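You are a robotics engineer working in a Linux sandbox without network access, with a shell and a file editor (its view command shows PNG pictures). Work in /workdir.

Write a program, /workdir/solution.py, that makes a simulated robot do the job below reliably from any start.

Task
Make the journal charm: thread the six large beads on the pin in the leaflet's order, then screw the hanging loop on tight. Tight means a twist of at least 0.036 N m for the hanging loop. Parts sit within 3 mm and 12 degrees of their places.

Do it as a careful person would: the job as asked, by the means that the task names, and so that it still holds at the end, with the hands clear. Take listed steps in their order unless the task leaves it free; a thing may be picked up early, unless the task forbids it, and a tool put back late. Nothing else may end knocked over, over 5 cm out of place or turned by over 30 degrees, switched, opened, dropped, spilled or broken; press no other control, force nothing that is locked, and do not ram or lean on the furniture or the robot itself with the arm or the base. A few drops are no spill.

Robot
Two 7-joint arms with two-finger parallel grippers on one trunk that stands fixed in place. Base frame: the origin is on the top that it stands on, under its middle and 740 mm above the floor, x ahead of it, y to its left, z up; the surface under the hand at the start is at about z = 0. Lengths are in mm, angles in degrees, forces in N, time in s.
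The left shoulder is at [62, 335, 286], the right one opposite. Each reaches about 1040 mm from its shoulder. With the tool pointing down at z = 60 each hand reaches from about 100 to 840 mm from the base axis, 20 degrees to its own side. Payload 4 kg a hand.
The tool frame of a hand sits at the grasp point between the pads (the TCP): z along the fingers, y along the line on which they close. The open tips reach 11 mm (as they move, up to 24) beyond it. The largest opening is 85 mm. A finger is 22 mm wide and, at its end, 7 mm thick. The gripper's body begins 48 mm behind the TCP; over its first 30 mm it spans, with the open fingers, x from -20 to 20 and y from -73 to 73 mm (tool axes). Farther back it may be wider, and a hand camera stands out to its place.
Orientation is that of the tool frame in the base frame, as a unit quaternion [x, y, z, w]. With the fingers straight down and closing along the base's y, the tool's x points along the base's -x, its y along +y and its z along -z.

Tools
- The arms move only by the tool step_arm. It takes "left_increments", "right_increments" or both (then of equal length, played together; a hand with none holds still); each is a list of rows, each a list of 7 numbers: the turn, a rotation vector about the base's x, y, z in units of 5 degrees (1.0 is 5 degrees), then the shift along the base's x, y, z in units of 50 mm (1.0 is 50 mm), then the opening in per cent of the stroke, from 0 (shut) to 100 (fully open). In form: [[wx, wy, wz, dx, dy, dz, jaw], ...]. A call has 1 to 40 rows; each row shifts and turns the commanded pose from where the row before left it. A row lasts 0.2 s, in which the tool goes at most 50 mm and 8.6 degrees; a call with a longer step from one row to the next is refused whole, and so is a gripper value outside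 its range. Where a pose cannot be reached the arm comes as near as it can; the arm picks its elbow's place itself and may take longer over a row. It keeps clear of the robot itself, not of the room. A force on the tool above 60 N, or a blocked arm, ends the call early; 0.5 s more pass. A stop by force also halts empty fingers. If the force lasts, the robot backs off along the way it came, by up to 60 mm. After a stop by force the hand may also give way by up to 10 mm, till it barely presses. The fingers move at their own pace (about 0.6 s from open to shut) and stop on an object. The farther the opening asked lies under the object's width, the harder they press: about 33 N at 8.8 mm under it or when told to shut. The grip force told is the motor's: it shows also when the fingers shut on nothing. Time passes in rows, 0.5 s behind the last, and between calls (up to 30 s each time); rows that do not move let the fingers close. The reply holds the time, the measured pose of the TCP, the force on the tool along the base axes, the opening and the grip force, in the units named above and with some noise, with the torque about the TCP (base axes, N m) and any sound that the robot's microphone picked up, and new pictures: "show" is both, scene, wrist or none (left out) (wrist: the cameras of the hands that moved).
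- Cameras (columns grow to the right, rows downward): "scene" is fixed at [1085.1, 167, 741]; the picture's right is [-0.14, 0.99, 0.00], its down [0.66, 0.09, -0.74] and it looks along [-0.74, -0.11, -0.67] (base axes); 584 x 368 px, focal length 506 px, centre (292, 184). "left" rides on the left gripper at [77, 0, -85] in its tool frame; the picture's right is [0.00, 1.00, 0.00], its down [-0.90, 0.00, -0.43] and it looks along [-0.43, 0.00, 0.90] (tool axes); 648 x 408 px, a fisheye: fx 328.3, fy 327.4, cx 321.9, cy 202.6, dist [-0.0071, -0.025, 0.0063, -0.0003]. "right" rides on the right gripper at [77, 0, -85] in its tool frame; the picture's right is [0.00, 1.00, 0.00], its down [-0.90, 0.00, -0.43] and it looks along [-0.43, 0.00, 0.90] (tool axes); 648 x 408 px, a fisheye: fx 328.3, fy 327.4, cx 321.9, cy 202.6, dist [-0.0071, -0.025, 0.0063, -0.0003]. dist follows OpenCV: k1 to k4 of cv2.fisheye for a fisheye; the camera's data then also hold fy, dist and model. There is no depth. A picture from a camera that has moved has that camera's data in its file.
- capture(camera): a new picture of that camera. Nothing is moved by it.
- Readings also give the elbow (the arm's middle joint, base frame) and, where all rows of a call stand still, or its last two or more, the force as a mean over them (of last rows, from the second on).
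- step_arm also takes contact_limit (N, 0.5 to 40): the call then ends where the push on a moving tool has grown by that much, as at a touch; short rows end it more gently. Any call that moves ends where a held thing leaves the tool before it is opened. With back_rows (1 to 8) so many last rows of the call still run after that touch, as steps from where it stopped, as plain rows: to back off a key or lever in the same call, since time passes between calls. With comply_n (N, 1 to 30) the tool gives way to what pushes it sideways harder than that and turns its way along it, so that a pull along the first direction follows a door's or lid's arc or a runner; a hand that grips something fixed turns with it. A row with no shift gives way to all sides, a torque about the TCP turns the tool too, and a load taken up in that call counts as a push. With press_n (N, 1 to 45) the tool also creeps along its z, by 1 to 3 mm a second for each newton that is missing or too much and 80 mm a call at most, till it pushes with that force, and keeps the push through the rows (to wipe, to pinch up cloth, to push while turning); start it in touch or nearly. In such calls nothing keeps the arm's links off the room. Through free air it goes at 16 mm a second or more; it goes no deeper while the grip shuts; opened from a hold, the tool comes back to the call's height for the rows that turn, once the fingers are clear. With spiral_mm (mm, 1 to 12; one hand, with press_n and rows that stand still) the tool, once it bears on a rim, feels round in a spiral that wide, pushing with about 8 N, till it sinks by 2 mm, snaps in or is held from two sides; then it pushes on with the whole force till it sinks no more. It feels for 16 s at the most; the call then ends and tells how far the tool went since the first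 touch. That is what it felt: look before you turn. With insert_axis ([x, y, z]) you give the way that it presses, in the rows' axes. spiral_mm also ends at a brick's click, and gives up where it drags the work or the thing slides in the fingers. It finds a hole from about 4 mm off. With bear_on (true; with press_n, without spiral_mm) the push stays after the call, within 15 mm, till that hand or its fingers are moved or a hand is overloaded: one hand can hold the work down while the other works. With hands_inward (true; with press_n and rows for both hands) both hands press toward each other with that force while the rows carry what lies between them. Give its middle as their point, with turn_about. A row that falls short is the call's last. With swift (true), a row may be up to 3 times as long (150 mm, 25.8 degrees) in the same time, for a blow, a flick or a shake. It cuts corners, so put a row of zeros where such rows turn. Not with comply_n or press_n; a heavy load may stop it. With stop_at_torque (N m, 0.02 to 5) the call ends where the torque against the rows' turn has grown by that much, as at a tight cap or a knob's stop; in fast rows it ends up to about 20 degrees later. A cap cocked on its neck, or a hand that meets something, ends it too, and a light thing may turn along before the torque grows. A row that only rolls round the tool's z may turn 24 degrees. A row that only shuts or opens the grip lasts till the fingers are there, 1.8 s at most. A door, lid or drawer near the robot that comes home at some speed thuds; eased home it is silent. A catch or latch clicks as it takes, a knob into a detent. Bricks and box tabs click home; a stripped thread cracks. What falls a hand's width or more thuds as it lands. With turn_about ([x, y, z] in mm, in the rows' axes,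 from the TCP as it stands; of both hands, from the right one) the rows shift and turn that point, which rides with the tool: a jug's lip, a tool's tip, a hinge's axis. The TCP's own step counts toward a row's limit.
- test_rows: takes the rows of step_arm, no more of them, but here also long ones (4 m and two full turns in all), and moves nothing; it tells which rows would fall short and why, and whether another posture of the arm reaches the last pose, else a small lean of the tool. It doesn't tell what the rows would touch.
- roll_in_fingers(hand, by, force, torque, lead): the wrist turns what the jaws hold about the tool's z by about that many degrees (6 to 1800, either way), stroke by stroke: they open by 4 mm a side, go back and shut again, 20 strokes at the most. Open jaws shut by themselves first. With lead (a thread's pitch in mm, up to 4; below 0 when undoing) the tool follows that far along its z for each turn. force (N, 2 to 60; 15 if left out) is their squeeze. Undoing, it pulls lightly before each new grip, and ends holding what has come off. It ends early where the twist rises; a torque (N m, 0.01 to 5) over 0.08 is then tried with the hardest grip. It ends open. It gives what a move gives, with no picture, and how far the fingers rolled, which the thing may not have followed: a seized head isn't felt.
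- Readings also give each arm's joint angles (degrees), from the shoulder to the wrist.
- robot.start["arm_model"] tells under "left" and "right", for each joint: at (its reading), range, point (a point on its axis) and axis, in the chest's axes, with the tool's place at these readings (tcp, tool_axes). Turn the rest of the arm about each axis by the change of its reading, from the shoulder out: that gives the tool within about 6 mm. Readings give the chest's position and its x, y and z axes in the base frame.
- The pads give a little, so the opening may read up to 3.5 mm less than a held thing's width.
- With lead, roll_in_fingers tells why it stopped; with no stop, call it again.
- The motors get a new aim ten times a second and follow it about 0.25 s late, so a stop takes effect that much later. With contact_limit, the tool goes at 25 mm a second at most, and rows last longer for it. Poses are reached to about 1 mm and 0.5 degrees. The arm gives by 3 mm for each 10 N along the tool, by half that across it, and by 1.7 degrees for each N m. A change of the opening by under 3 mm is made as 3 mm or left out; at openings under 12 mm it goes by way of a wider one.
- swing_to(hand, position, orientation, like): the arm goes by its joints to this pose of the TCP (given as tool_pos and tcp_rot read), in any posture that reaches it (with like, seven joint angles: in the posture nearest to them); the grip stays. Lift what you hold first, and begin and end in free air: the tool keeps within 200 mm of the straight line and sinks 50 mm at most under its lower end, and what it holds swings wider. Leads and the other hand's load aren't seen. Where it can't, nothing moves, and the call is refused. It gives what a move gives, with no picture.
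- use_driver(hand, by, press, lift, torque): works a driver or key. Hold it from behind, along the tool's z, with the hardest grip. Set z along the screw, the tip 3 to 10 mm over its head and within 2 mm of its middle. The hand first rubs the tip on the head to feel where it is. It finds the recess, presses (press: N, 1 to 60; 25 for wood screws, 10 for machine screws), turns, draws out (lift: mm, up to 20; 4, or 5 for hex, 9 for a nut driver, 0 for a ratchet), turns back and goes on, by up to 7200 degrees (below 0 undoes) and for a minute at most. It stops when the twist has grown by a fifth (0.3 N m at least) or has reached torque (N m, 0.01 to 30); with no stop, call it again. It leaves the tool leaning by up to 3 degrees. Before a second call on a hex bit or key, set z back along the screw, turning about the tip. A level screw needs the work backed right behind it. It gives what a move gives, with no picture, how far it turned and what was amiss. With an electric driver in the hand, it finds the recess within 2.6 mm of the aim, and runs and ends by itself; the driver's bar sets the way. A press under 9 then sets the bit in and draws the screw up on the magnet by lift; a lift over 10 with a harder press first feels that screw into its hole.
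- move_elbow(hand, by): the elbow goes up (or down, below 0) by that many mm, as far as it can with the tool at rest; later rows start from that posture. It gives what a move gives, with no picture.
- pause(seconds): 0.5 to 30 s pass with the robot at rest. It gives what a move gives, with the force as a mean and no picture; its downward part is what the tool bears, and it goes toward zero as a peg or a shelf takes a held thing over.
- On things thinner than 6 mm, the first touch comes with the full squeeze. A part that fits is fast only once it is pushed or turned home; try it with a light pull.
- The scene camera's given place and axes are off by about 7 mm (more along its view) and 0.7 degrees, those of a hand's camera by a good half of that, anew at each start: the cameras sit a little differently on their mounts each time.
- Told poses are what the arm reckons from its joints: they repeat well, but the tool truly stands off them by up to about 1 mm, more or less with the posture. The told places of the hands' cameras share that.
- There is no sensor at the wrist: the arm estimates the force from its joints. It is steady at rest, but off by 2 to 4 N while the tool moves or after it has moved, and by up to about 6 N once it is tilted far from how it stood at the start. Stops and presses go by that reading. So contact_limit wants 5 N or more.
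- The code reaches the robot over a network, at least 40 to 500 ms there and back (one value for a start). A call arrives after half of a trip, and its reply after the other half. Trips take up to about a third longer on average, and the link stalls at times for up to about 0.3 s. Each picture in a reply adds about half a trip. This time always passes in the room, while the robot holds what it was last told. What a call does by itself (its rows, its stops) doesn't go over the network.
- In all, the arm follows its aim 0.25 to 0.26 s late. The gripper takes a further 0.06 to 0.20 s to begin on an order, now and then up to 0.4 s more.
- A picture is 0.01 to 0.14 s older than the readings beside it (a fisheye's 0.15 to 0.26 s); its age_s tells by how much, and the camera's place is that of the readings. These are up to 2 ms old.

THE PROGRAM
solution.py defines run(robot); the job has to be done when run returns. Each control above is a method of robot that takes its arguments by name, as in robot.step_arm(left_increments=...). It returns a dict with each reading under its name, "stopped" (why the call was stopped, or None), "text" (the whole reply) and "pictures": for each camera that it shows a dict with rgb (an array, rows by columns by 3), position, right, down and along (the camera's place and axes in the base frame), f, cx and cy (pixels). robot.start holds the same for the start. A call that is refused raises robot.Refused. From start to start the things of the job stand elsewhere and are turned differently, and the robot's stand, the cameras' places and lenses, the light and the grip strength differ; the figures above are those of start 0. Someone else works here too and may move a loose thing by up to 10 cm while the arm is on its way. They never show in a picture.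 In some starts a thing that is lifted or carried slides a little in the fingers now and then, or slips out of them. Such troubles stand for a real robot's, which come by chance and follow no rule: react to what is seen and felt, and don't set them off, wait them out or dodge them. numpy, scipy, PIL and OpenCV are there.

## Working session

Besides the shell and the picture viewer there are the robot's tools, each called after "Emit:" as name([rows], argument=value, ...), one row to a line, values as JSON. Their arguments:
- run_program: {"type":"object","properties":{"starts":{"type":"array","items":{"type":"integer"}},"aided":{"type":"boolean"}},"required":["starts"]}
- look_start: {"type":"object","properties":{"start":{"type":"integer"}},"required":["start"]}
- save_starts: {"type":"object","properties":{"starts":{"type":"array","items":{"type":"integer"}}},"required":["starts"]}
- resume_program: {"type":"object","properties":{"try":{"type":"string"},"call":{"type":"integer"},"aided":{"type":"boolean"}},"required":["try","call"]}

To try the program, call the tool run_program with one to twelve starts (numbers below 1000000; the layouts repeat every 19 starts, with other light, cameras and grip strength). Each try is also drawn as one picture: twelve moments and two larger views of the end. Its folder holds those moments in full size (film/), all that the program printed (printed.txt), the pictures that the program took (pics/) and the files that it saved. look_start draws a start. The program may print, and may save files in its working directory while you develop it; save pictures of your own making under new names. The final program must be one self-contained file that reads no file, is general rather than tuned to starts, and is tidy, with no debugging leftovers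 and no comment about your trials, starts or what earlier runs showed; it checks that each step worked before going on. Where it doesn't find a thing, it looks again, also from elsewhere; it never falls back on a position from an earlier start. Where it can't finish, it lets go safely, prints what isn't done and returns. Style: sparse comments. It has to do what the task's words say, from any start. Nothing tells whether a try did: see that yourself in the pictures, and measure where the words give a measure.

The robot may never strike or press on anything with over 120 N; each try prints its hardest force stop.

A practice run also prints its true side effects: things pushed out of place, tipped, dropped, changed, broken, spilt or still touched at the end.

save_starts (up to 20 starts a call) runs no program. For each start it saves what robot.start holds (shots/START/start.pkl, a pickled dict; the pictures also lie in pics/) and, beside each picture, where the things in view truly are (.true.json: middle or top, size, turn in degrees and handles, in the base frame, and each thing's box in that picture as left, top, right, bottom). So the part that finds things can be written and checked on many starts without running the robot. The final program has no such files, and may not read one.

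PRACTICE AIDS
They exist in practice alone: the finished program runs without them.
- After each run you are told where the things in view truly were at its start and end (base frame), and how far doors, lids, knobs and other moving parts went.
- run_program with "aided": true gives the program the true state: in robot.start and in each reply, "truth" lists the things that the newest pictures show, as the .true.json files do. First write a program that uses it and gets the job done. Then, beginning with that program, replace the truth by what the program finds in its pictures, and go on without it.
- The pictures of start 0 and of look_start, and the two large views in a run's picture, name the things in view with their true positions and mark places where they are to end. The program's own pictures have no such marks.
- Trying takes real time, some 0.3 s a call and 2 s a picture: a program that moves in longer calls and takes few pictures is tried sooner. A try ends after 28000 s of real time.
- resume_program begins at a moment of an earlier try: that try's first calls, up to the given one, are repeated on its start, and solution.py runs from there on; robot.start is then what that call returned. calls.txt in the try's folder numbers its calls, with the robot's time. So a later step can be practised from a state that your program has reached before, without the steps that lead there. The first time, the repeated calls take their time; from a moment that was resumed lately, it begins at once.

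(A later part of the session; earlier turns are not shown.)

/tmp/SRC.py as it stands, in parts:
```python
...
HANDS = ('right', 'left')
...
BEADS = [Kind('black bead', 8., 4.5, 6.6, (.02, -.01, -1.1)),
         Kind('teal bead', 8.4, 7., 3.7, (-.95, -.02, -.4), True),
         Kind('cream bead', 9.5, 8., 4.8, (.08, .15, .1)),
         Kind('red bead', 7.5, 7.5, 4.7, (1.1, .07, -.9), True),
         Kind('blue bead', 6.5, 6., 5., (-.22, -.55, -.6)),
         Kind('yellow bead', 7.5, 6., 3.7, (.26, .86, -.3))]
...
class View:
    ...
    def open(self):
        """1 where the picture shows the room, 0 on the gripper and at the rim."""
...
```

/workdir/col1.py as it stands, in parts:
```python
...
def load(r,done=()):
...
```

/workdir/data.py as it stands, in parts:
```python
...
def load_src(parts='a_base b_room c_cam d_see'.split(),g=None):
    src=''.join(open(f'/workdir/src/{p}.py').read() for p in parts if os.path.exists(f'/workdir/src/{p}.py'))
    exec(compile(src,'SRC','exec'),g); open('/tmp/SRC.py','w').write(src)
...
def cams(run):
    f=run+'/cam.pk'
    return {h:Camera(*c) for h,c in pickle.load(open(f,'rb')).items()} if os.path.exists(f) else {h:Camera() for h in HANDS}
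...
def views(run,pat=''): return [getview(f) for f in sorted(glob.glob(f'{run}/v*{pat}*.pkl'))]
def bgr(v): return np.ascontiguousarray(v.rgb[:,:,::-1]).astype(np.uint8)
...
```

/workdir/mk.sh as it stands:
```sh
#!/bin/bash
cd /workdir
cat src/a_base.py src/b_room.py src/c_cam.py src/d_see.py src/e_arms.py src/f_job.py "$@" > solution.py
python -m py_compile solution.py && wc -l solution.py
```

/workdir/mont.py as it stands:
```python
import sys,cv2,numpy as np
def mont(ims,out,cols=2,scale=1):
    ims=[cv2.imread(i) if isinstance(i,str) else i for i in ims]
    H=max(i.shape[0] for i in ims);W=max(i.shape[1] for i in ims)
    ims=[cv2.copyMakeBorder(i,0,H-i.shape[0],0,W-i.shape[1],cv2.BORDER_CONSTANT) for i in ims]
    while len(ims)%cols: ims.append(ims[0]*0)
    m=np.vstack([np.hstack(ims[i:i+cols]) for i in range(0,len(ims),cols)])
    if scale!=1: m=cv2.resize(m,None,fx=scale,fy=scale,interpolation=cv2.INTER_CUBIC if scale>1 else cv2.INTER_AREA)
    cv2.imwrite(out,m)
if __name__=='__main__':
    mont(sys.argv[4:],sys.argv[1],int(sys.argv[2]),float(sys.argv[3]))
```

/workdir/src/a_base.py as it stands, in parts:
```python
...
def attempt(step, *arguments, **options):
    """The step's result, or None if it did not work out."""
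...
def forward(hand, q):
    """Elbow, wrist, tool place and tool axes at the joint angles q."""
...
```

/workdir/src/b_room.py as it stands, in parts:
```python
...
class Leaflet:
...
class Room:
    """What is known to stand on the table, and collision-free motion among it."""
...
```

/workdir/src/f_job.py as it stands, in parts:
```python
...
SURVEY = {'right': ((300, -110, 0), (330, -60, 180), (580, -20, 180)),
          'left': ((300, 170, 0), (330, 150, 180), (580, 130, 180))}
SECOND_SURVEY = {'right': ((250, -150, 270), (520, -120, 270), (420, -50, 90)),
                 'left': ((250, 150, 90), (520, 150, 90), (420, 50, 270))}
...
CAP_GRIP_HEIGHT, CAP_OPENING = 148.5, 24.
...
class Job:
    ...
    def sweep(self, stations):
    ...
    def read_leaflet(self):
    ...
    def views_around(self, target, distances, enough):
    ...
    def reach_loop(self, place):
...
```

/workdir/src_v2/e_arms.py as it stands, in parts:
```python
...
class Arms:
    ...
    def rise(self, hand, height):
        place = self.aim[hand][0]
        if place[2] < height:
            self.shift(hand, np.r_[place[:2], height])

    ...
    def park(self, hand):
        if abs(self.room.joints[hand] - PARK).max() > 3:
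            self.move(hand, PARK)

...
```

Emit:
save_starts(starts=[5000,5001,5002,5003,5004,5005,5006,5007,5008,5009,5010,5011,5012,5013,5014,5015,5016,5017,5018,5019])

```text
shots/5000: start.pkl, pics/000_scene.true.json, pics/000_right.true.json, pics/000_left.true.json
shots/5001: start.pkl, pics/000_scene.true.json, pics/000_right.true.json, pics/000_left.true.json
shots/5002: start.pkl, pics/000_scene.true.json, pics/000_right.true.json, pics/000_left.true.json
shots/5003: start.pkl, pics/000_scene.true.json, pics/000_right.true.json, pics/000_left.true.json
shots/5004: start.pkl, pics/000_scene.true.json, pics/000_right.true.json, pics/000_left.true.json
shots/5005: start.pkl, pics/000_scene.true.json, pics/000_right.true.json, pics/000_left.true.json
shots/5006: start.pkl, pics/000_scene.true.json, pics/000_right.true.json, pics/000_left.true.json
shots/5007: start.pkl, pics/000_scene.true.json, pics/000_right.true.json, pics/000_left.true.json
shots/5008: start.pkl, pics/000_scene.true.json, pics/000_right.true.json, pics/000_left.true.json
shots/5009: start.pkl, pics/000_scene.true.json, pics/000_right.true.json, pics/000_left.true.json
shots/5010: start.pkl, pics/000_scene.true.json, pics/000_right.true.json, pics/000_left.true.json
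shots/5011: start.pkl, pics/000_scene.true.json, pics/000_right.true.json, pics/000_left.true.json
shots/5012: start.pkl, pics/000_scene.true.json, pics/000_right.true.json, pics/000_left.true.json
shots/5013: start.pkl, pics/000_scene.true.json, pics/000_right.true.json, pics/000_left.true.json
shots/5014: start.pkl, pics/000_scene.true.json, pics/000_right.true.json, pics/000_left.true.json
shots/5015: start.pkl, pics/000_scene.true.json, pics/000_right.true.json, pics/000_left.true.json
shots/5016: start.pkl, pics/000_scene.true.json, pics/000_right.true.json, pics/000_left.true.json
shots/5017: start.pkl, pics/000_scene.true.json, pics/000_right.true.json, pics/000_left.true.json
shots/5018: start.pkl, pics/000_scene.true.json, pics/000_right.true.json, pics/000_left.true.json
shots/5019: start.pkl, pics/000_scene.true.json, pics/000_right.true.json, pics/000_left.true.json
```

Emit:
save_starts(starts=[5020,5021,5022,5023,5024,5025,5026,5027,5028,5029,5030,5031,5032,5033,5034,5035,5036,5037,5038,5039])

```text
shots/5020: start.pkl, pics/000_scene.true.json, pics/000_right.true.json, pics/000_left.true.json
shots/5021: start.pkl, pics/000_scene.true.json, pics/000_right.true.json, pics/000_left.true.json
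shots/5022: start.pkl, pics/000_scene.true.json, pics/000_right.true.json, pics/000_left.true.json
shots/5023: start.pkl, pics/000_scene.true.json, pics/000_right.true.json, pics/000_left.true.json
shots/5024: start.pkl, pics/000_scene.true.json, pics/000_right.true.json, pics/000_left.true.json
shots/5025: start.pkl, pics/000_scene.true.json, pics/000_right.true.json, pics/000_left.true.json
shots/5026: start.pkl, pics/000_scene.true.json, pics/000_right.true.json, pics/000_left.true.json
shots/5027: start.pkl, pics/000_scene.true.json, pics/000_right.true.json, pics/000_left.true.json
shots/5028: start.pkl, pics/000_scene.true.json, pics/000_right.true.json, pics/000_left.true.json
shots/5029: start.pkl, pics/000_scene.true.json, pics/000_right.true.json, pics/000_left.true.json
shots/5030: start.pkl, pics/000_scene.true.json, pics/000_right.true.json, pics/000_left.true.json
shots/5031: start.pkl, pics/000_scene.true.json, pics/000_right.true.json, pics/000_left.true.json
shots/5032: start.pkl, pics/000_scene.true.json, pics/000_right.true.json, pics/000_left.true.json
shots/5033: start.pkl, pics/000_scene.true.json, pics/000_right.true.json, pics/000_left.true.json
shots/5034: start.pkl, pics/000_scene.true.json, pics/000_right.true.json, pics/000_left.true.json
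shots/5035: start.pkl, pics/000_scene.true.json, pics/000_right.true.json, pics/000_left.true.json
shots/5036: start.pkl, pics/000_scene.true.json, pics/000_right.true.json, pics/000_left.true.json
shots/5037: start.pkl, pics/000_scene.true.json, pics/000_right.true.json, pics/000_left.true.json
shots/5038: start.pkl, pics/000_scene.true.json, pics/000_right.true.json, pics/000_left.true.json
shots/5039: start.pkl, pics/000_scene.true.json, pics/000_right.true.json, pics/000_left.true.json
```

```bash
cd /workdir && nproc && cat > tplan.py <<'E'
from data import *
load_src(['e_arms','f_job'],globals())
import collections
starts=[pickle.load(open(f,'rb')) for f in sorted(glob.glob('shots/*/start.pkl'))]
def dls(hand,q,p,R):
    q=q.copy()
    def e(q):
        _,_,a,A=forward(hand,q); return np.r_[p-a,200*Rotation.from_matrix(R@A.T).as_rotvec()]
    for _ in range(30):
        r=e(q); J=np.array([(r-e(q+.01*d))/.01 for d in np.eye(7)]).T
        q+=np.clip(J.T@np.linalg.solve(J@J.T+.1*np.eye(6),r),-5,5)
    return q
class FA(Arms):
    def __init__(s,room,st):
        s.room=room; room.joints={h:np.array(st[h+'_joint angles'],float) for h in HANDS}
        s.opening={h:85. for h in HANDS}; s.aim={h:s.pose(h) for h in HANDS}; s.n=0; s.worst=99
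    def pose(s,h): return forward(h,s.room.joints[h])[2:]
    def width(s,h): return s.opening[h]
    def shift(s,h,to=None,opening=None,**k):
        if opening is not None: s.opening[h]=opening
        if to is not None:
            s.room.joints[h]=dls(h,s.room.joints[h],to,s.aim[h][1]); s.aim[h]=s.pose(h)
    def look(s,h,to=None,opening=None): s.shift(h,to,opening); return s.aim[h]
    def swing(s,h,q,splits=2): s.room.joints[h]=q; s.aim[h]=s.pose(h); s.n+=1
rng=np.random.default_rng(int(sys.argv[1])); C=collections.Counter()
msgs=[]
def print(*a): msgs.append(' '.join(map(str,a)))
import builtins
for n in range(int(sys.argv[2])):
    si=rng.integers(len(starts)); j=Job.__new__(Job); j.room=room=Room(); j.arms=arms=FA(room,starts[si]); j.hand='right'; msgs.clear(); t0=time.time()
    f=rng.choice([90,180,270],p=[.47,.47,.06])
    if f==180: pin=np.array([rng.uniform(190,320),rng.uniform(-100,170)]); foot=np.r_[pin[0]+rng.uniform(175,320),pin[1]+rng.uniform(-140,140),0]
    else:
        pin=np.array([rng.uniform(380,560),rng.uniform(20,120)]); foot=np.r_[pin[0]+rng.uniform(-90,130),max(pin[1]-rng.uniform(150,300),-250),0]
        if f==270: pin[1]*=-1; foot[1]*=-1
    leaf=Leaflet(foot,f+rng.uniform(-15,15)); step='start'
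    try:
        for h in HANDS: arms.rise(h,400)
        for h in HANDS: attempt(arms.park,h)
        step='sweep'; j.sweep(SURVEY)
        if rng.random()<.3: step='sweep2'; j.sweep(SECOND_SURVEY)
        room.leaflet=leaf; room.pin=pin; step='read'
        read_order=lambda v,l:BEADS
        j.read_leaflet(); msgs.pop()
        step='pin'; v=j.views_around(np.r_[pin,90],(200,240),3); C['pinviews',len(v)]+=1
        room.stack=list(BEADS); room.capped=True; step='loop'
        j.reach_loop(np.r_[pin,CAP_GRIP_HEIGHT]); arms.shift(j.hand,np.r_[pin,CAP_GRIP_HEIGHT+40])
        step='park'
        for h in HANDS: arms.park(h)
    except Trouble as e: msgs.append('FAIL %s %s'%(step,e)); C['fail']+=1
    if msgs: builtins.print(si,pin,foot,round(leaf.facing),msgs,'%.1fs'%(time.time()-t0))
builtins.print(C)
E
export OMP_NUM_THREADS=1; for i in 1 2 3 4; do timeout 550 python tplan.py $i 100 > tp$i.txt 2>&1 & done; wait; cat tp?.txt | cut -c1-200 | head -70
```

```text
2
Counter({('pinviews', 3): 100})
Counter({('pinviews', 3): 100})
Counter({('pinviews', 3): 100})
Counter({('pinviews', 3): 100})
```

```bash
cd /workdir && export OMP_NUM_THREADS=1; for i in 11 12; do timeout 560 python trand.py $i 300 > tp$i.txt 2>&1 & done; wait; grep -h "FAIL\| of \|Error" tp11.txt tp12.txt | cut -c1-170; grep -c costly tp11.txt tp12.txt
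```

```text
0 of 300 moved 19 [0.63 0.68 0.58 0.67 0.67 0.56 0.6  0.68 0.54 0.6  0.59 0.58 0.69 0.85 0.58 0.63 0.62 0.63 0.55]
0 of 300 moved 29 [0.61 0.66 0.64 0.52 0.55 0.64 0.55 0.51 0.53 0.58 0.56 0.57 0.59 0.64 0.56 0.59 0.55 0.53 0.54 0.61 0.56 0.52 0.74 0.65 0.6  0.54 0.52 0.57 0.46]
tp11.txt:0
tp12.txt:1
```

```bash
cd /workdir && ./mk.sh dev.py
```

```text
1610 solution.py
```

Emit:
run_program(starts=[116,111,117,118,119,120,121,122,123,124,125,126], aided=true)

```text
start 116: the program ran to its end; ended at 649 s after 220 calls; force stops 0; side effects: none; picture: runs/027_start116/film.png
truly, at the start (base frame, mm): large black bead middle [279.0, -89.0, 5.0], turned -106.0 degrees; large teal bead middle [271.0, 71.0, 13.0], turned -123.0 degrees; large cream bead middle [569.0, 123.0, 8.0], turned 126.0 degrees; large red bead middle [552.0, -56.0, 8.0], turned 161.0 degrees; large blue bead middle [516.0, 160.0, 6.0], turned -127.0 degrees; large yellow bead middle [521.0, -17.0, 6.0], turned -177.0 degrees; hanging loop middle [586.0, 182.0, 6.0], turned 124.0 degrees; charm pin middle [500.0, 45.0, 67.0], turned 180.0 degrees; leaflet middle [575.0, -314.0, 133.0], turned 168.0 degrees; small teal bead middle [366.0, 69.0, 11.0], turned -164.0 degrees; small red bead middle [629.0, 16.0, 11.0], turned 168.0 degrees; cork coaster middle [326.0, 83.0, 3.0], turned -164.0 degrees; cork coaster middle [662.0, -21.0, 3.0], turned 168.0 degrees
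truly, at the end (base frame, mm): large black bead middle [500.0, 45.0, 46.0], turned -70.0 degrees; large teal bead middle [500.0, 45.0, 57.0], turned -110.0 degrees; large cream bead middle [500.0, 45.0, 72.0], turned 117.0 degrees; large red bead middle [500.0, 45.0, 88.0], turned 158.0 degrees; large blue bead middle [500.0, 45.0, 101.0], turned -145.0 degrees; large yellow bead middle [500.0, 45.0, 113.0], turned -179.0 degrees; hanging loop middle [500.0, 45.0, 130.0], turned -20.0 degrees
order: black bead, teal bead, cream bead, red bead, blue bead, yellow bead
black bead is on the pin
teal bead is on the pin
cream bead is on the pin
red bead is on the pin
blue bead is on the pin
yellow bead is on the pin
hanging loop is on the pin
hanging loop is tight
robot time 649 cpu 12

start 111: the program ran to its end; ended at 745 s after 255 calls; force stops 0; side effects: none; picture: runs/027_start111/film.png
truly, at the start (base frame, mm): large black bead middle [95.0, -147.0, 5.0], turned -137.0 degrees; large teal bead middle [201.0, 2.0, 8.0], turned -14.0 degrees; large cream bead middle [160.0, 16.0, 8.0], turned 159.0 degrees; large red bead middle [350.0, -12.0, 8.0], turned 61.0 degrees; large blue bead middle [290.0, -51.0, 6.0], turned -19.0 degrees; large yellow bead middle [180.0, -35.0, 6.0], turned 134.0 degrees; hanging loop middle [445.0, 44.0, 6.0], turned -61.0 degrees; charm pin middle [255.0, 0.0, 67.0], turned -90.0 degrees; small red bead middle [225.0, 125.0, 11.0], turned -90.0 degrees; cork coaster middle [255.0, 165.0, 3.0], turned -90.0 degrees; small teal bead middle [280.0, -130.0, 11.0], turned -90.0 degrees; cork coaster middle [255.0, -165.0, 3.0], turned -90.0 degrees; leaflet middle [635.0, 27.0, 133.0], turned -87.0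 degrees
truly, at the end (base frame, mm): large black bead middle [255.0, 0.0, 46.0], turned -110.0 degrees; large teal bead middle [255.0, 0.0, 57.0], turned -146.0 degrees; large cream bead middle [255.0, 0.0, 72.0], turned 177.0 degrees; large red bead middle [255.0, 0.0, 88.0], turned 47.0 degrees; large blue bead middle [255.0, 0.0, 101.0], turned -19.0 degrees; large yellow bead middle [255.0, 0.0, 113.0], turned 139.0 degrees; hanging loop middle [255.0, 0.0, 130.0], turned -64.0 degrees
order: black bead, teal bead, cream bead, red bead, blue bead, yellow bead
black bead is on the pin
teal bead is on the pin
cream bead is on the pin
red bead is on the pin
blue bead is on the pin
yellow bead is on the pin
hanging loop is on the pin
hanging loop is tight
robot time 745 cpu 17

start 117: the program ran to its end; ended at 927 s after 383 calls; force stops 0; side effects: none; picture: runs/027_start117/film.png
truly, at the start (base frame, mm): large black bead middle [443.0, 162.0, 8.0], turned 93.0 degrees; large teal bead middle [547.0, -75.0, 7.0], turned -160.0 degrees; large cream bead middle [531.0, 137.0, 8.0], turned -151.0 degrees; large red bead middle [798.0, 116.0, 8.0], turned -50.0 degrees; large blue bead middle [487.0, 189.0, 6.0], turned 19.0 degrees; large yellow bead middle [458.0, -82.0, 6.0], turned 173.0 degrees; hanging loop middle [419.0, -17.0, 6.0], turned -70.0 degrees; leaflet middle [434.0, -227.0, 133.0], turned -180.0 degrees; charm pin middle [500.0, 45.0, 67.0], turned 180.0 degrees; small teal bead middle [373.0, 110.0, 11.0], turned 160.0 degrees; cork coaster middle [348.0, 145.0, 3.0], turned 160.0 degrees
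truly, at the end (base frame, mm): large black bead middle [500.0, 44.0, 46.0], turned -85.0 degrees; large teal bead middle [500.0, 45.0, 57.0], turned -165.0 degrees; large cream bead middle [500.0, 45.0, 72.0], turned -172.0 degrees; large red bead middle [500.0, 45.0, 88.0], turned 161.0 degrees; large blue bead middle [500.0, 45.0, 101.0], turned 12.0 degrees; large yellow bead middle [500.0, 45.0, 113.0], turned -180.0 degrees; hanging loop middle [500.0, 45.0, 130.0], turned -24.0 degrees
order: black bead, teal bead, cream bead, red bead, blue bead, yellow bead
  the hole of the black bead was not found
black bead is on the pin
teal bead is on the pin
cream bead is on the pin
red bead is on the pin
blue bead is on the pin
yellow bead is on the pin
hanging loop is on the pin
hanging loop is tight
robot time 926 cpu 17

start 118: the program ran to its end; ended at 621 s after 222 calls; force stops 0; side effects: none; picture: runs/027_start118/film.png
truly, at the start (base frame, mm): large black bead middle [478.0, -99.0, 5.0], turned 7.0 degrees; large teal bead middle [519.0, -47.0, 7.0], turned 84.0 degrees; large cream bead middle [265.0, -109.0, 8.0], turned -129.0 degrees; large red bead middle [489.0, 194.0, 8.0], turned -119.0 degrees; large blue bead middle [522.0, 154.0, 6.0], turned 26.0 degrees; large yellow bead middle [576.0, 4.0, 6.0], turned -166.0 degrees; hanging loop middle [711.0, 105.0, 12.0], turned -137.0 degrees; leaflet middle [505.0, -331.0, 133.0], turned 175.0 degrees; charm pin middle [500.0, 45.0, 67.0], turned 180.0 degrees; cork coaster middle [335.0, 45.0, 3.0], turned 180.0 degrees; small teal bead middle [370.0, 20.0, 11.0], turned 180.0 degrees; small red bead middle [617.0, 141.0, 11.0], turned -174.0 degrees
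truly, at the end (base frame, mm): large black bead middle [500.0, 45.0, 46.0], turned 25.0 degrees; large teal bead middle [500.0, 45.0, 57.0], turned 80.0 degrees; large cream bead middle [500.0, 45.0, 72.0], turned -100.0 degrees; large red bead middle [500.0, 45.0, 88.0], turned -134.0 degrees; large blue bead middle [500.0, 45.0, 101.0], turned 18.0 degrees; large yellow bead middle [500.0, 45.0, 113.0], turned -163.0 degrees; hanging loop middle [500.0, 45.0, 130.0], turned -31.0 degrees
order: black bead, teal bead, cream bead, red bead, blue bead, yellow bead
black bead is on the pin
teal bead is on the pin
cream bead is on the pin
red bead is on the pin
blue bead is on the pin
yellow bead is on the pin
hanging loop is on the pin
hanging loop is tight
robot time 621 cpu 12

start 119: the program ran to its end; ended at 768 s after 272 calls; force stops 0; side effects: none; picture: runs/027_start119/film.png
truly, at the start (base frame, mm): large black bead middle [188.0, -124.0, 11.0], turned 148.0 degrees; large teal bead middle [58.0, 150.0, 7.0], turned 30.0 degrees; large cream bead middle [305.0, -217.0, 8.0], turned 65.0 degrees; large red bead middle [366.0, 196.0, 8.0], turned 105.0 degrees; large blue bead middle [414.0, -84.0, 6.0], turned -63.0 degrees; large yellow bead middle [4.0, 211.0, 6.0], turned -125.0 degrees; hanging loop middle [346.0, 294.0, 6.0], turned 110.0 degrees; leaflet middle [593.0, -14.0, 133.0], turned -84.0 degrees; charm pin middle [205.0, 100.0, 67.0], turned -90.0 degrees; glue stick middle [600.0, -430.0, 49.0], turned -90.0 degrees; cork coaster middle [205.0, 265.0, 3.0], turned -90.0 degrees; small red bead middle [175.0, 225.0, 11.0], turned -90.0 degrees; small teal bead middle [178.0, -40.0, 11.0], turned -88.0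 degrees; cork coaster middle [155.0, -76.0, 3.0], turned -88.0 degrees
truly, at the end (base frame, mm): large black bead middle [205.0, 100.0, 46.0], turned -174.0 degrees; large teal bead middle [205.0, 100.0, 57.0], turned 13.0 degrees; large cream bead middle [205.0, 100.0, 72.0], turned 70.0 degrees; large red bead middle [205.0, 100.0, 88.0], turned 68.0 degrees; large blue bead middle [205.0, 100.0, 101.0], turned -68.0 degrees; large yellow bead middle [205.0, 100.0, 113.0], turned -163.0 degrees; hanging loop middle [205.0, 100.0, 130.0], turned 167.0 degrees
order: black bead, teal bead, cream bead, red bead, blue bead, yellow bead
  the black bead has moved
black bead is on the pin
  that was not the teal bead
teal bead is on the pin
cream bead is on the pin
red bead is on the pin
blue bead is on the pin
yellow bead is on the pin
hanging loop is on the pin
hanging loop is tight
robot time 768 cpu 19

start 120: the program ran to its end; ended at 732 s after 235 calls; force stops 0; side effects: none; picture: runs/027_start120/film.png
truly, at the start (base frame, mm): large black bead middle [178.0, -280.0, 11.0], turned 43.0 degrees; large teal bead middle [269.0, -140.0, 7.0], turned 140.0 degrees; large cream bead middle [411.0, -162.0, 8.0], turned 44.0 degrees; large red bead middle [149.0, -28.0, 8.0], turned -118.0 degrees; large blue bead middle [331.0, -32.0, 6.0], turned -116.0 degrees; large yellow bead middle [378.0, 49.0, 6.0], turned 78.0 degrees; hanging loop middle [325.0, -86.0, 6.0], turned 142.0 degrees; leaflet middle [631.0, 72.0, 133.0], turned -94.0 degrees; glue stick middle [650.0, -580.0, 49.0], turned -90.0 degrees; charm pin middle [255.0, -50.0, 67.0], turned -90.0 degrees; small teal bead middle [295.0, -239.0, 11.0],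 turned -114.0 degrees; cork coaster middle [258.0, -260.0, 3.0], turned -114.0 degrees; cork coaster middle [255.0, 115.0, 3.0], turned -90.0 degrees; small red bead middle [225.0, 75.0, 11.0], turned -90.0 degrees
truly, at the end (base frame, mm): large black bead middle [255.0, -50.0, 46.0], turned 55.0 degrees; large teal bead middle [255.0, -50.0, 57.0], turned 148.0 degrees; large cream bead middle [255.0, -50.0, 72.0], turned 48.0 degrees; large red bead middle [255.0, -50.0, 88.0], turned -101.0 degrees; large blue bead middle [255.0, -50.0, 101.0], turned -133.0 degrees; large yellow bead middle [255.0, -50.0, 113.0], turned 60.0 degrees; hanging loop middle [255.0, -50.0, 130.0], turned -71.0 degrees
order: black bead, teal bead, cream bead, red bead, blue bead, yellow bead
black bead is on the pin
teal bead is on the pin
cream bead is on the pin
red bead is on the pin
blue bead is on the pin
yellow bead is on the pin
hanging loop is on the pin
hanging loop is tight
robot time 731 cpu 14

start 121: the program ran to its end; ended at 627 s after 217 calls; force stops 0; side effects: none; picture: runs/027_start121/film.png
truly, at the start (base frame, mm): large black bead middle [389.0, 207.0, 5.0], turned -31.0 degrees; large teal bead middle [445.0, -72.0, 7.0], turned -139.0 degrees; large cream bead middle [266.0, -85.0, 8.0], turned -137.0 degrees; large red bead middle [461.0, 144.0, 8.0], turned -88.0 degrees; large blue bead middle [564.0, -117.0, 6.0], turned 1.0 degrees; large yellow bead middle [565.0, 186.0, 6.0], turned 15.0 degrees; hanging loop middle [521.0, -135.0, 6.0], turned 102.0 degrees; leaflet middle [460.0, -298.0, 133.0], turned -171.0 degrees; charm pin middle [500.0, 45.0, 67.0], turned 180.0 degrees; small teal bead middle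 [370.0, 20.0, 11.0], turned -180.0 degrees; cork coaster middle [335.0, 45.0, 3.0], turned -180.0 degrees; small red bead middle [625.0, 75.0, 11.0], turned 180.0 degrees; cork coaster middle [665.0, 45.0, 3.0], turned -180.0 degrees
truly, at the end (base frame, mm): large black bead middle [500.0, 45.0, 46.0], turned -41.0 degrees; large teal bead middle [500.0, 45.0, 57.0], turned -121.0 degrees; large cream bead middle [500.0, 45.0, 72.0], turned -109.0 degrees; large red bead middle [500.0, 45.0, 88.0], turned -94.0 degrees; large blue bead middle [500.0, 45.0, 101.0], turned 8.0 degrees; large yellow bead middle [500.0, 45.0, 113.0], turned -2.0 degrees; hanging loop middle [500.0, 45.0, 130.0], turned -12.0 degrees
order: black bead, teal bead, cream bead, red bead, blue bead, yellow bead
black bead is on the pin
teal bead is on the pin
cream bead is on the pin
  the red bead has moved
red bead is on the pin
blue bead is on the pin
yellow bead is on the pin
hanging loop is on the pin
hanging loop is tight
robot time 627 cpu 12

start 122: the program ran to its end; ended at 747 s after 230 calls; force stops 0; side effects: none; picture: runs/027_start122/film.png
truly, at the start (base frame, mm): large black bead middle [324.0, -182.0, 11.0], turned -94.0 degrees; large teal bead middle [389.0, -18.0, 7.0], turned 80.0 degrees; large cream bead middle [391.0, -90.0, 8.0], turned -104.0 degrees; large red bead middle [265.0, 219.0, 14.0], turned 65.0 degrees; large blue bead middle [163.0, 16.0, 6.0], turned -18.0 degrees; large yellow bead middle [232.0, -81.0, 12.0], turned -93.0 degrees; hanging loop middle [120.0, 50.0, 6.0], turned 121.0 degrees; leaflet middle [541.0, 115.0, 133.0], turned -90.0 degrees; charm pin middle [255.0, 0.0, 67.0], turned -90.0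 degrees; small red bead middle [271.0, 120.0, 11.0], turned -82.0 degrees; cork coaster middle [296.0, 163.0, 3.0], turned -82.0 degrees; small teal bead middle [288.0, -113.0, 11.0], turned -88.0 degrees; cork coaster middle [264.0, -149.0, 3.0], turned -88.0 degrees; glue stick middle [650.0, -530.0, 49.0], turned -90.0 degrees
truly, at the end (base frame, mm): large black bead middle [255.0, 0.0, 46.0], turned -98.0 degrees; large teal bead middle [255.0, 0.0, 57.0], turned 76.0 degrees; large cream bead middle [255.0, 0.0, 72.0], turned -101.0 degrees; large red bead middle [255.0, 0.0, 88.0], turned 58.0 degrees; large blue bead middle [255.0, 0.0, 101.0], turned -22.0 degrees; large yellow bead middle [255.0, 0.0, 113.0], turned -95.0 degrees; hanging loop middle [255.0, 0.0, 130.0], turned 148.0 degrees
order: black bead, teal bead, cream bead, red bead, blue bead, yellow bead
black bead is on the pin
teal bead is on the pin
cream bead is on the pin
red bead is on the pin
blue bead is on the pin
yellow bead is on the pin
hanging loop is on the pin
hanging loop is tight
robot time 747 cpu 15

start 123: the program ran to its end; ended at 644 s after 220 calls; force stops 0; side effects: none; picture: runs/027_start123/film.png
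truly, at the start (base frame, mm): large black bead middle [524.0, -41.0, 5.0], turned -48.0 degrees; large teal bead middle [567.0, -9.0, 7.0], turned 96.0 degrees; large cream bead middle [432.0, -15.0, 8.0], turned 94.0 degrees; large red bead middle [691.0, 125.0, 14.0], turned -40.0 degrees; large blue bead middle [328.0, 223.0, 6.0], turned 171.0 degrees; large yellow bead middle [509.0, 119.0, 6.0], turned -179.0 degrees; hanging loop middle [299.0, 24.0, 12.0], turned 43.0 degrees; leaflet middle [514.0, -270.0, 133.0], turned 174.0 degrees; small teal bead middle [350.0, -25.0, 11.0], turned -153.0 degrees; cork coaster middle [307.0, -19.0, 3.0], turned -153.0 degrees; charm pin middle [500.0, 45.0, 67.0], turned 180.0 degrees; small red bead middle [649.0, 177.0, 11.0], turned 170.0 degrees
truly, at the end (base frame, mm): large black bead middle [500.0, 45.0, 46.0], turned -40.0 degrees; large teal bead middle [500.0, 45.0, 57.0], turned 95.0 degrees; large cream bead middle [500.0, 45.0, 72.0], turned 108.0 degrees; large red bead middle [500.0, 45.0, 88.0], turned -56.0 degrees; large blue bead middle [500.0, 45.0, 101.0], turned 147.0 degrees; large yellow bead middle [500.0, 45.0, 113.0], turned 179.0 degrees; hanging loop middle [500.0, 45.0, 130.0], turned 33.0 degrees
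order: black bead, teal bead, cream bead, red bead, blue bead, yellow bead
  the black bead has moved
black bead is on the pin
teal bead is on the pin
cream bead is on the pin
red bead is on the pin
blue bead is on the pin
yellow bead is on the pin
hanging loop is on the pin
hanging loop is tight
robot time 644 cpu 13

start 124: the program ran to its end; ended at 639 s after 213 calls; force stops 0; side effects: none; picture: runs/027_start124/film.png
truly, at the start (base frame, mm): large black bead middle [472.0, 137.0, 5.0], turned -47.0 degrees; large teal bead middle [517.0, 153.0, 13.0], turned 33.0 degrees; large cream bead middle [566.0, 29.0, 8.0], turned -50.0 degrees; large red bead middle [559.0, -14.0, 8.0], turned -27.0 degrees; large blue bead middle [523.0, -119.0, 6.0], turned -169.0 degrees; large yellow bead middle [361.0, -75.0, 6.0], turned -171.0 degrees; hanging loop middle [709.0, -97.0, 6.0], turned -142.0 degrees; leaflet middle [468.0, -297.0, 133.0], turned 177.0 degrees; charm pin middle [500.0, 45.0, 67.0], turned 180.0 degrees; small red bead middle [559.0, 192.0, 11.0], turned 177.0 degrees; small teal bead middle [370.0, 20.0, 11.0], turned 180.0 degrees; cork coaster middle [335.0, 45.0, 3.0], turned 180.0 degrees; cork coaster middle [597.0, 160.0, 3.0], turned 177.0 degrees
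truly, at the end (base frame, mm): large black bead middle [500.0, 45.0, 46.0], turned -50.0 degrees; large teal bead middle [500.0, 45.0, 57.0], turned 22.0 degrees; large cream bead middle [500.0, 45.0, 72.0], turned -49.0 degrees; large red bead middle [500.0, 45.0, 88.0], turned -25.0 degrees; large blue bead middle [500.0, 45.0, 101.0], turned -165.0 degrees; large yellow bead middle [500.0, 45.0, 113.0], turned -141.0 degrees; hanging loop middle [500.0, 45.0, 130.0], turned 17.0 degrees
order: black bead, teal bead, cream bead, red bead, blue bead, yellow bead
black bead is on the pin
teal bead is on the pin
cream bead is on the pin
red bead is on the pin
blue bead is on the pin
  the yellow bead has moved
yellow bead is on the pin
hanging loop is on the pin
hanging loop is tight
robot time 638 cpu 13

start 125: the program ran to its end; ended at 601 s after 214 calls; force stops 0; side effects: none; picture: runs/027_start125/film.png
truly, at the start (base frame, mm): large black bead middle [330.0, -94.0, 5.0], turned 92.0 degrees; large teal bead middle [276.0, 83.0, 13.0], turned 42.0 degrees; large cream bead middle [241.0, 49.0, 14.0], turned -159.0 degrees; large red bead middle [463.0, -15.0, 8.0], turned 83.0 degrees; large blue bead middle [569.0, 163.0, 6.0], turned 39.0 degrees; large yellow bead middle [522.0, -133.0, 6.0], turned -11.0 degrees; hanging loop middle [784.0, 85.0, 6.0], turned -146.0 degrees; leaflet middle [544.0, -313.0, 133.0], turned 172.0 degrees; charm pin middle [500.0, 45.0, 67.0], turned 180.0 degrees; small teal bead middle [322.0, 28.0, 11.0], turned 166.0 degrees; small red bead middle [625.0, 75.0, 11.0], turned 180.0 degrees; cork coaster middle [294.0, 60.0, 3.0], turned 166.0 degrees; cork coaster middle [665.0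, 45.0, 3.0], turned 180.0 degrees
truly, at the end (base frame, mm): large black bead middle [500.0, 45.0, 46.0], turned 119.0 degrees; large teal bead middle [500.0, 45.0, 57.0], turned 74.0 degrees; large cream bead middle [500.0, 45.0, 72.0], turned -131.0 degrees; large red bead middle [500.0, 45.0, 88.0], turned 84.0 degrees; large blue bead middle [500.0, 45.0, 101.0], turned 26.0 degrees; large yellow bead middle [500.0, 45.0, 113.0], turned -4.0 degrees; hanging loop middle [500.0, 45.0, 130.0], turned -67.0 degrees
order: black bead, teal bead, cream bead, red bead, blue bead, yellow bead
black bead is on the pin
teal bead is on the pin
cream bead is on the pin
red bead is on the pin
blue bead is on the pin
yellow bead is on the pin
hanging loop is on the pin
hanging loop is tight
robot time 601 cpu 13

start 126: the program ran to its end; ended at 684 s after 233 calls; force stops 0; side effects: none; picture: runs/027_start126/film.png
truly, at the start (base frame, mm): large black bead middle [122.0, 80.0, 5.0], turned -81.0 degrees; large teal bead middle [373.0, -24.0, 7.0], turned -95.0 degrees; large cream bead middle [273.0, -137.0, 8.0], turned -167.0 degrees; large red bead middle [286.0, 155.0, 8.0], turned 61.0 degrees; large blue bead middle [135.0, 188.0, 6.0], turned 167.0 degrees; large yellow bead middle [125.0, 124.0, 6.0], turned 21.0 degrees; hanging loop middle [407.0, 278.0, 6.0], turned -22.0 degrees; leaflet middle [515.0, 22.0, 133.0], turned -95.0 degrees; small teal bead middle [230.0, 20.0, 11.0], turned -90.0 degrees; charm pin middle [205.0, 150.0, 67.0], turned -90.0 degrees; cork coaster middle [205.0, -15.0, 3.0], turned -90.0 degrees; thread spool middle [600.0, 680.0, 22.0], turned -90.0 degrees; small red bead middle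 [175.0, 275.0, 11.0], turned -90.0 degrees; cork coaster middle [205.0, 315.0, 3.0], turned -90.0 degrees
truly, at the end (base frame, mm): large black bead middle [205.0, 150.0, 46.0], turned -86.0 degrees; large teal bead middle [205.0, 150.0, 57.0], turned -70.0 degrees; large cream bead middle [205.0, 150.0, 72.0], turned -139.0 degrees; large red bead middle [205.0, 150.0, 88.0], turned 62.0 degrees; large blue bead middle [205.0, 150.0, 101.0], turned 161.0 degrees; large yellow bead middle [205.0, 150.0, 113.0], turned 5.0 degrees; hanging loop middle [205.0, 150.0, 130.0], turned -87.0 degrees
order: black bead, teal bead, cream bead, red bead, blue bead, yellow bead
black bead is on the pin
teal bead is on the pin
cream bead is on the pin
red bead is on the pin
blue bead is on the pin
yellow bead is on the pin
hanging loop is on the pin
hanging loop is tight
robot time 684 cpu 16
```

```bash
cd /workdir && sed -n '/=== mount black/,/=== mount teal/p' runs/027_start117/log.txt | grep -v "STOP stopped in row" | cut -c1-200 | head -90; echo; sed -n '/=== mount teal/,/=== mount cream/p' runs/027_start119/log.txt | cut -c1-170 | head -40; grep -A8 "survey" runs/027_start119/log.txt | cut -c1-300
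```

```text
  94.5 === mount black bead
  97.8   look 10 black_find left [464.2 175.  133.1]
  97.8   axis (array([-0.56,  0.15,  0.81]), np.float64(0.3527606427669525)) 1
 104.8   look 11 black_inspect left [442.1 149.3  93. ]
 110.7   look 12 black_inspect left [448.2 152.4  92.6]
 114.7   look 13 black_inspect left [447.9 162.7  92.5]
 121.5   look 14 black_inspect left [452.9 146.4  91.8]
 121.5   axis (array([ 0.99,  0.1 , -0.  ]), np.float64(0.22464169309135157)) 5
 121.5   centre [443.88 162.62   8.  ] 0.43 1.49
 121.5 inspect [443.88 162.62   8.  ] [ 0.99  0.1  -0.  ] 0.0 ERR [0.88 0.62 0.  ] ang 3 true axis [1.   0.05 0.  ]
 121.5 grip cost 11.0 left [-6.   -0.   17.46] [1. 0. 0.] pitch 0 tilt 90 30.0 False
 130.2   look 15 black_measure_from_above left [449.3 163.   70.9]
 130.2   centre [444.1  163.29   8.  ] 0.63 2.09
 130.2 above [444.1  163.29   8.  ] 0.0 ERR [1.1  1.29 0.  ] ang 3 true axis [1.   0.05 0.  ]
 133.9   look 16 black_pick left [449.9 163.6  25.5]
 133.9   centre [444.4  162.77   8.  ] 0.32 1.77
 137.8 picked w 15.5 sq 22 [-5.68 -0.   17.5 ]
 149.7   look 17 black_take_aim left [440.6 105.4 157.3]
 151.6   look 18 black_take_aim left [517.3 126.8 157. ]
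 153.3   look 19 black_take_aim left [492.9  62.9 156.8]
 153.3   find_pin [500.4  46.8] 0.45
 153.3 aim [497.5  46. ] ERR [-2.5  1. ] held [-6.43  0.   17.38] axis [1. 0. 0.] TRUE [-7.82  0.4  17.38] [1.   0.02 0.03] w 15.5 f 22
 182.8 insert None [493.1  62.  157.8]
 186.6   look 20 black_take_aim left [439.7 105.7 158.2]
 188.5   look 21 black_take_aim left [517.6 126.8 158.2]
 190.2   look 22 black_take_aim left [493.   63.1 157.8]
 190.2   find_pin [500.5  46.2] 0.41
 190.2 aim [497.5  46. ] ERR [-2.5  1. ] held [-6.43  0.   17.38] axis [1. 0. 0.] TRUE [-7.82  0.62 17.54] [1.   0.01 0.02] w 15.5 f 22
 219.1 insert None [492.1  63.4 157.8]
 222.9   look 23 black_take_aim left [440.1 106.1 157.9]
 224.7   look 24 black_take_aim left [517.2 126.6 157.8]
 226.4   look 25 black_take_aim left [493.3  63.2 157.8]
 226.4   find_pin [501.2  45.7] 0.39
 226.4 aim [497.5  46. ] ERR [-2.5  1. ] held [-6.43  0.   17.38] axis [1. 0. 0.] TRUE [-7.8   0.9  17.57] [1.   0.01 0.02] w 15.5 f 21
 255.5 insert None [493.   63.3 157.6]
 255.5 ##   the hole of the black bead was not found
 276.6 put down [350.1   0.4  85.8]
 276.6 === mount black bead
 278.8   look 26 black_find left [333.6  27.5 137.4]
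 278.8   axis (array([0.82, 0.08, 0.56]), np.float64(0.3525485396385193)) 1
 282.4   look 27 black_inspect left [343.7  -2.1  92.6]
 284.9   look 28 black_inspect left [347.4  -3.3  92.7]
 289.4   look 29 black_inspect left [354.8   4.   92.5]
 305.8   look 30 black_inspect right [347.9  12.6  92.4]
 305.8   axis (array([-0.6,  0.8,  0. ]), np.float64(0.4267361746362263)) 5
 305.8   centre [346.3    6.58   8.  ] 0.54 1.90
 305.8 inspect [346.3    6.58   8.  ] [-0.6  0.8  0. ] 0.0 ERR [1.3  0.58 0.  ] ang 8 true axis [ 0.48 -0.87  0.  ]
 305.8 grip cost 7.4 right [ 0.   -0.   17.46] [1. 0. 0.] pitch 0 tilt 90 30.0 False
 311.8   look 31 black_measure_from_above right [346.    6.4  70. ]
 311.8   centre [345.32   6.66   8.  ] 0.62 2.23
 311.8 above [345.32   6.66   8.  ] 0.0 ERR [0.32 0.66 0.  ] ang 8 true axis [ 0.48 -0.87  0.  ]
 315.6   look 32 black_pick right [345.4   6.3  25.3]
 315.6   centre [343.97   6.06   8.  ] 0.39 1.90
 319.3 picked w 16.5 sq 22 [ 0.45 -0.   17.3 ]
 331.0   look 33 black_take_aim right [417.2  26.1 151.6]
 332.9   look 34 black_take_aim right [438.1 103.7 151. ]
 334.5   look 35 black_take_aim right [480.8  50.3 151. ]
 334.5   find_pin [498.9  45.2] 0.78
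 334.5 aim [498.9  45.2] ERR [-1.1  0.2] held [ 0.05  0.   17.24] axis [1. 0. 0.] TRUE [ 0.   -0.07 16.76] [-0.99  0.04 -0.12] w 16.5 f 22
 340.6 insert [482.25  49.66 129.45] [483.   49.4 116.7]
 347.4   look 36 black_on_pin right [481.9  49.5 151.7]
 347.4 on_pin True (array([500.,  44.,  46.]), array([-0., -0., -1.]))
 347.4 ## black bead is on the pin
 347.4 === mount teal bead

 218.1 === mount teal bead
 222.1   look 26 teal_find left [195.5 -22.2 142.3]
 222.1   axis (array([0.5 , 0.19, 0.85]), np.float64(0.2873189449310303)) 1
 227.5   look 27 teal_inspect left [180.4 -47.9 101.5]
 230.3   look 28 teal_inspect left [184.4 -44.3 101.5]
 244.8   look 29 teal_inspect right [181.7 -33.6 101. ]
 252.6   look 30 teal_inspect right [209.9 -58.7  93.3]
 252.6   axis (array([-0.75, -0.15,  0.64]), np.float64(0.3564682751893997)) 5
 252.6   centre [182.6  -38.74  14.13] 0.15 0.94
 252.6 ##   that was not the teal bead
 252.6 === mount teal bead
 254.3   look 31 teal_on_pin right [210.  -58.7  93.4]
 259.0   look 32 teal_on_pin right [237.8  92.8 157.1]
 270.9   look 33 teal_on_pin left [219.6  82.1 159.6]
 270.9 on_pin False (array([ 58., 150.,   7.]), array([0., 0., 1.]))
 274.1   look 34 teal_find left [224.9  71.8 284.1]
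 286.7   look 35 teal_find right [ 88.9 148.1 136.2]
 286.7   axis (array([0., 0., 1.]), np.float64(0.7073630094528198)) 1
 286.7   centre [ 58.59 149.87   7.  ] 0.81 3.36
 286.7   centre [ 60.92 149.8    4.7 ] 0.17 1.71
 286.7 inspect [ 58.59 149.87   7.  ] [0. 0. 1.] 0.0 ERR [ 0.59 -0.13  0.  ] ang 0 true axis [0. 0. 1.]
 286.7 grip cost 1.0 right [ 0.   -0.   18.45] [ 0.  0. -1.] pitch 0 tilt 0 30.8 False
 291.4   look 36 teal_measure_from_above right [ 59.1 149.8  70.7]
 291.4   centre [ 58.97 149.87   7.  ] 0.85 3.59
 291.4 above [ 58.97 149.87   7.  ] 0.0 ERR [ 0.97 -0.13  0.  ] ang 0 true axis [0. 0. 1.]
 294.9   look 37 teal_pick right [ 58.8 149.9  25.3]
 294.9   centre [ 58.82 150.17   7.  ] 0.83 3.54
 298.3 picked w 16.8 sq 23 [-0.17  0.   18.3 ]
 302.4   look 38 teal_take_aim right [194.3 137.7 172.6]
 304.2   look 39 teal_take_aim right [215.4  59.6 172.5]
 305.6   look 40 teal_take_aim right [204.9  98.2 172.4]
 305.6   find_pin [205.8  99.6] 1.22
 305.6 aim [205.8  99.6] ERR [ 0.8 -0.4] held [-0.05  0.   18.73] axis [ 0.  0. -1.] TRUE [ 0.88  0.07 18.4 ] [ 0. -0. -1.] w 16.8 f 22
 312.5 insert [205.75  99.59 150.73] [205.7  99.5 132.7]
 319.2   look 41 teal_on_pin right [205.7  99.  173.3]
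 319.2 on_pin True (array([205., 100.,  57.]), array([0., 0., 1.]))
 319.2 ## teal bead is on the pin
 319.2 === mount cream bead
 123.8 survey Leaflet(foot=array([499.92, -22.97,   0.  ]), facing=np.float64(186.0)) [210.  98.] [array([158., -76.]), array([208., 262.])] clutter [array([ 60., 150.,   6.])]
 123.8     black bead [ 188.  -126.    10.5] ERR [ 0.  -2.  -0.5] ang 0 true axis [0. 0. 1.]
 123.8     cream bead [ 304. -218.    8.] ERR [-1. -1.  0.] ang 0 true axis [0. 0. 1.]
 123.8     red bead [368.  194.    7.5] ERR [ 2.  -2.  -0.5] ang 0 true axis [0. 0. 1.]
 123.8     blue bead [416. -84.   6.] ERR [2. 0. 0.] ang 0 true axis [0. 0. 1.]
 123.8     yellow bead [  6. 208.   6.] ERR [ 2. -3.  0.] ang 0 true axis [0. 0. 1.]
 123.8     hanging loop [344. 290.   6.] ERR [ 3.17 -2.12  0.  ] ang 90 true axis [0.94 0.34 0.  ]
 147.8   look 12 _read_leaflet right [424.9 -57.7 425.8]
 147.8 ## order: black bead, teal bead, cream bead, red bead, blue bead, yellow bead
```

```bash
cd /workdir && grep -B1 -A6 "read_leaflet" runs/027_start117/log.txt | cut -c1-200; python - <<'E'
from data import *
vs=views('runs/027_start117')
ims=[cv2.resize(bgr(vs[i])[40:300,180:470],None,fx=1.5,fy=1.5,interpolation=cv2.INTER_CUBIC) for i in (7,8,9,17,18,19)]
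v2=views('runs/027_start119')
ims+=[cv2.resize(bgr(v2[i]),(435,390)) for i in (1,2,4)]
mont(ims,'tmp_a.png',3)
print(cams('runs/027_start117'),cams('runs/027_start119'))
E
```

```text
  64.2     hanging loop [426. -14.   6.] ERR [1.83 1.12 0.  ] ang 90 true axis [-0.94 -0.34  0.  ]
  75.7   look 6 _read_leaflet left [410.4 -51.6 425.4]
  75.7 ## order: black bead, teal bead, cream bead, red bead, blue bead, yellow bead
  81.7   look 7 _locate_pin left [499.5  43.3 203.8]
  84.4   look 8 _locate_pin left [513.4  69.1 199.9]
  94.5   look 9 _locate_pin left [501.   44.6 203.2]
  94.5   find_pin [497.5  46. ] 0.79
  94.5 pin [497.5  46. ] ERR [-2.5  1. ]
{'right': Camera(shift=array([ 3.64, -0.95, -0.81]), white=array([0.97, 1.01, 1.02], dtype=float32)), 'left': Camera(shift=array([-3.16,  1.34,  6.69]), white=array([0.96, 1.01, 1.03], dtype=float32))} {'right': Camera(shift=array([-5.11,  1.71,  0.44]), white=array([1.02, 0.99, 0.99], dtype=float32)), 'left': Camera(shift=array([ 0.45,  0.73, -0.34]), white=array([0.99, 1.01, 1.  ], dtype=float32))}
```

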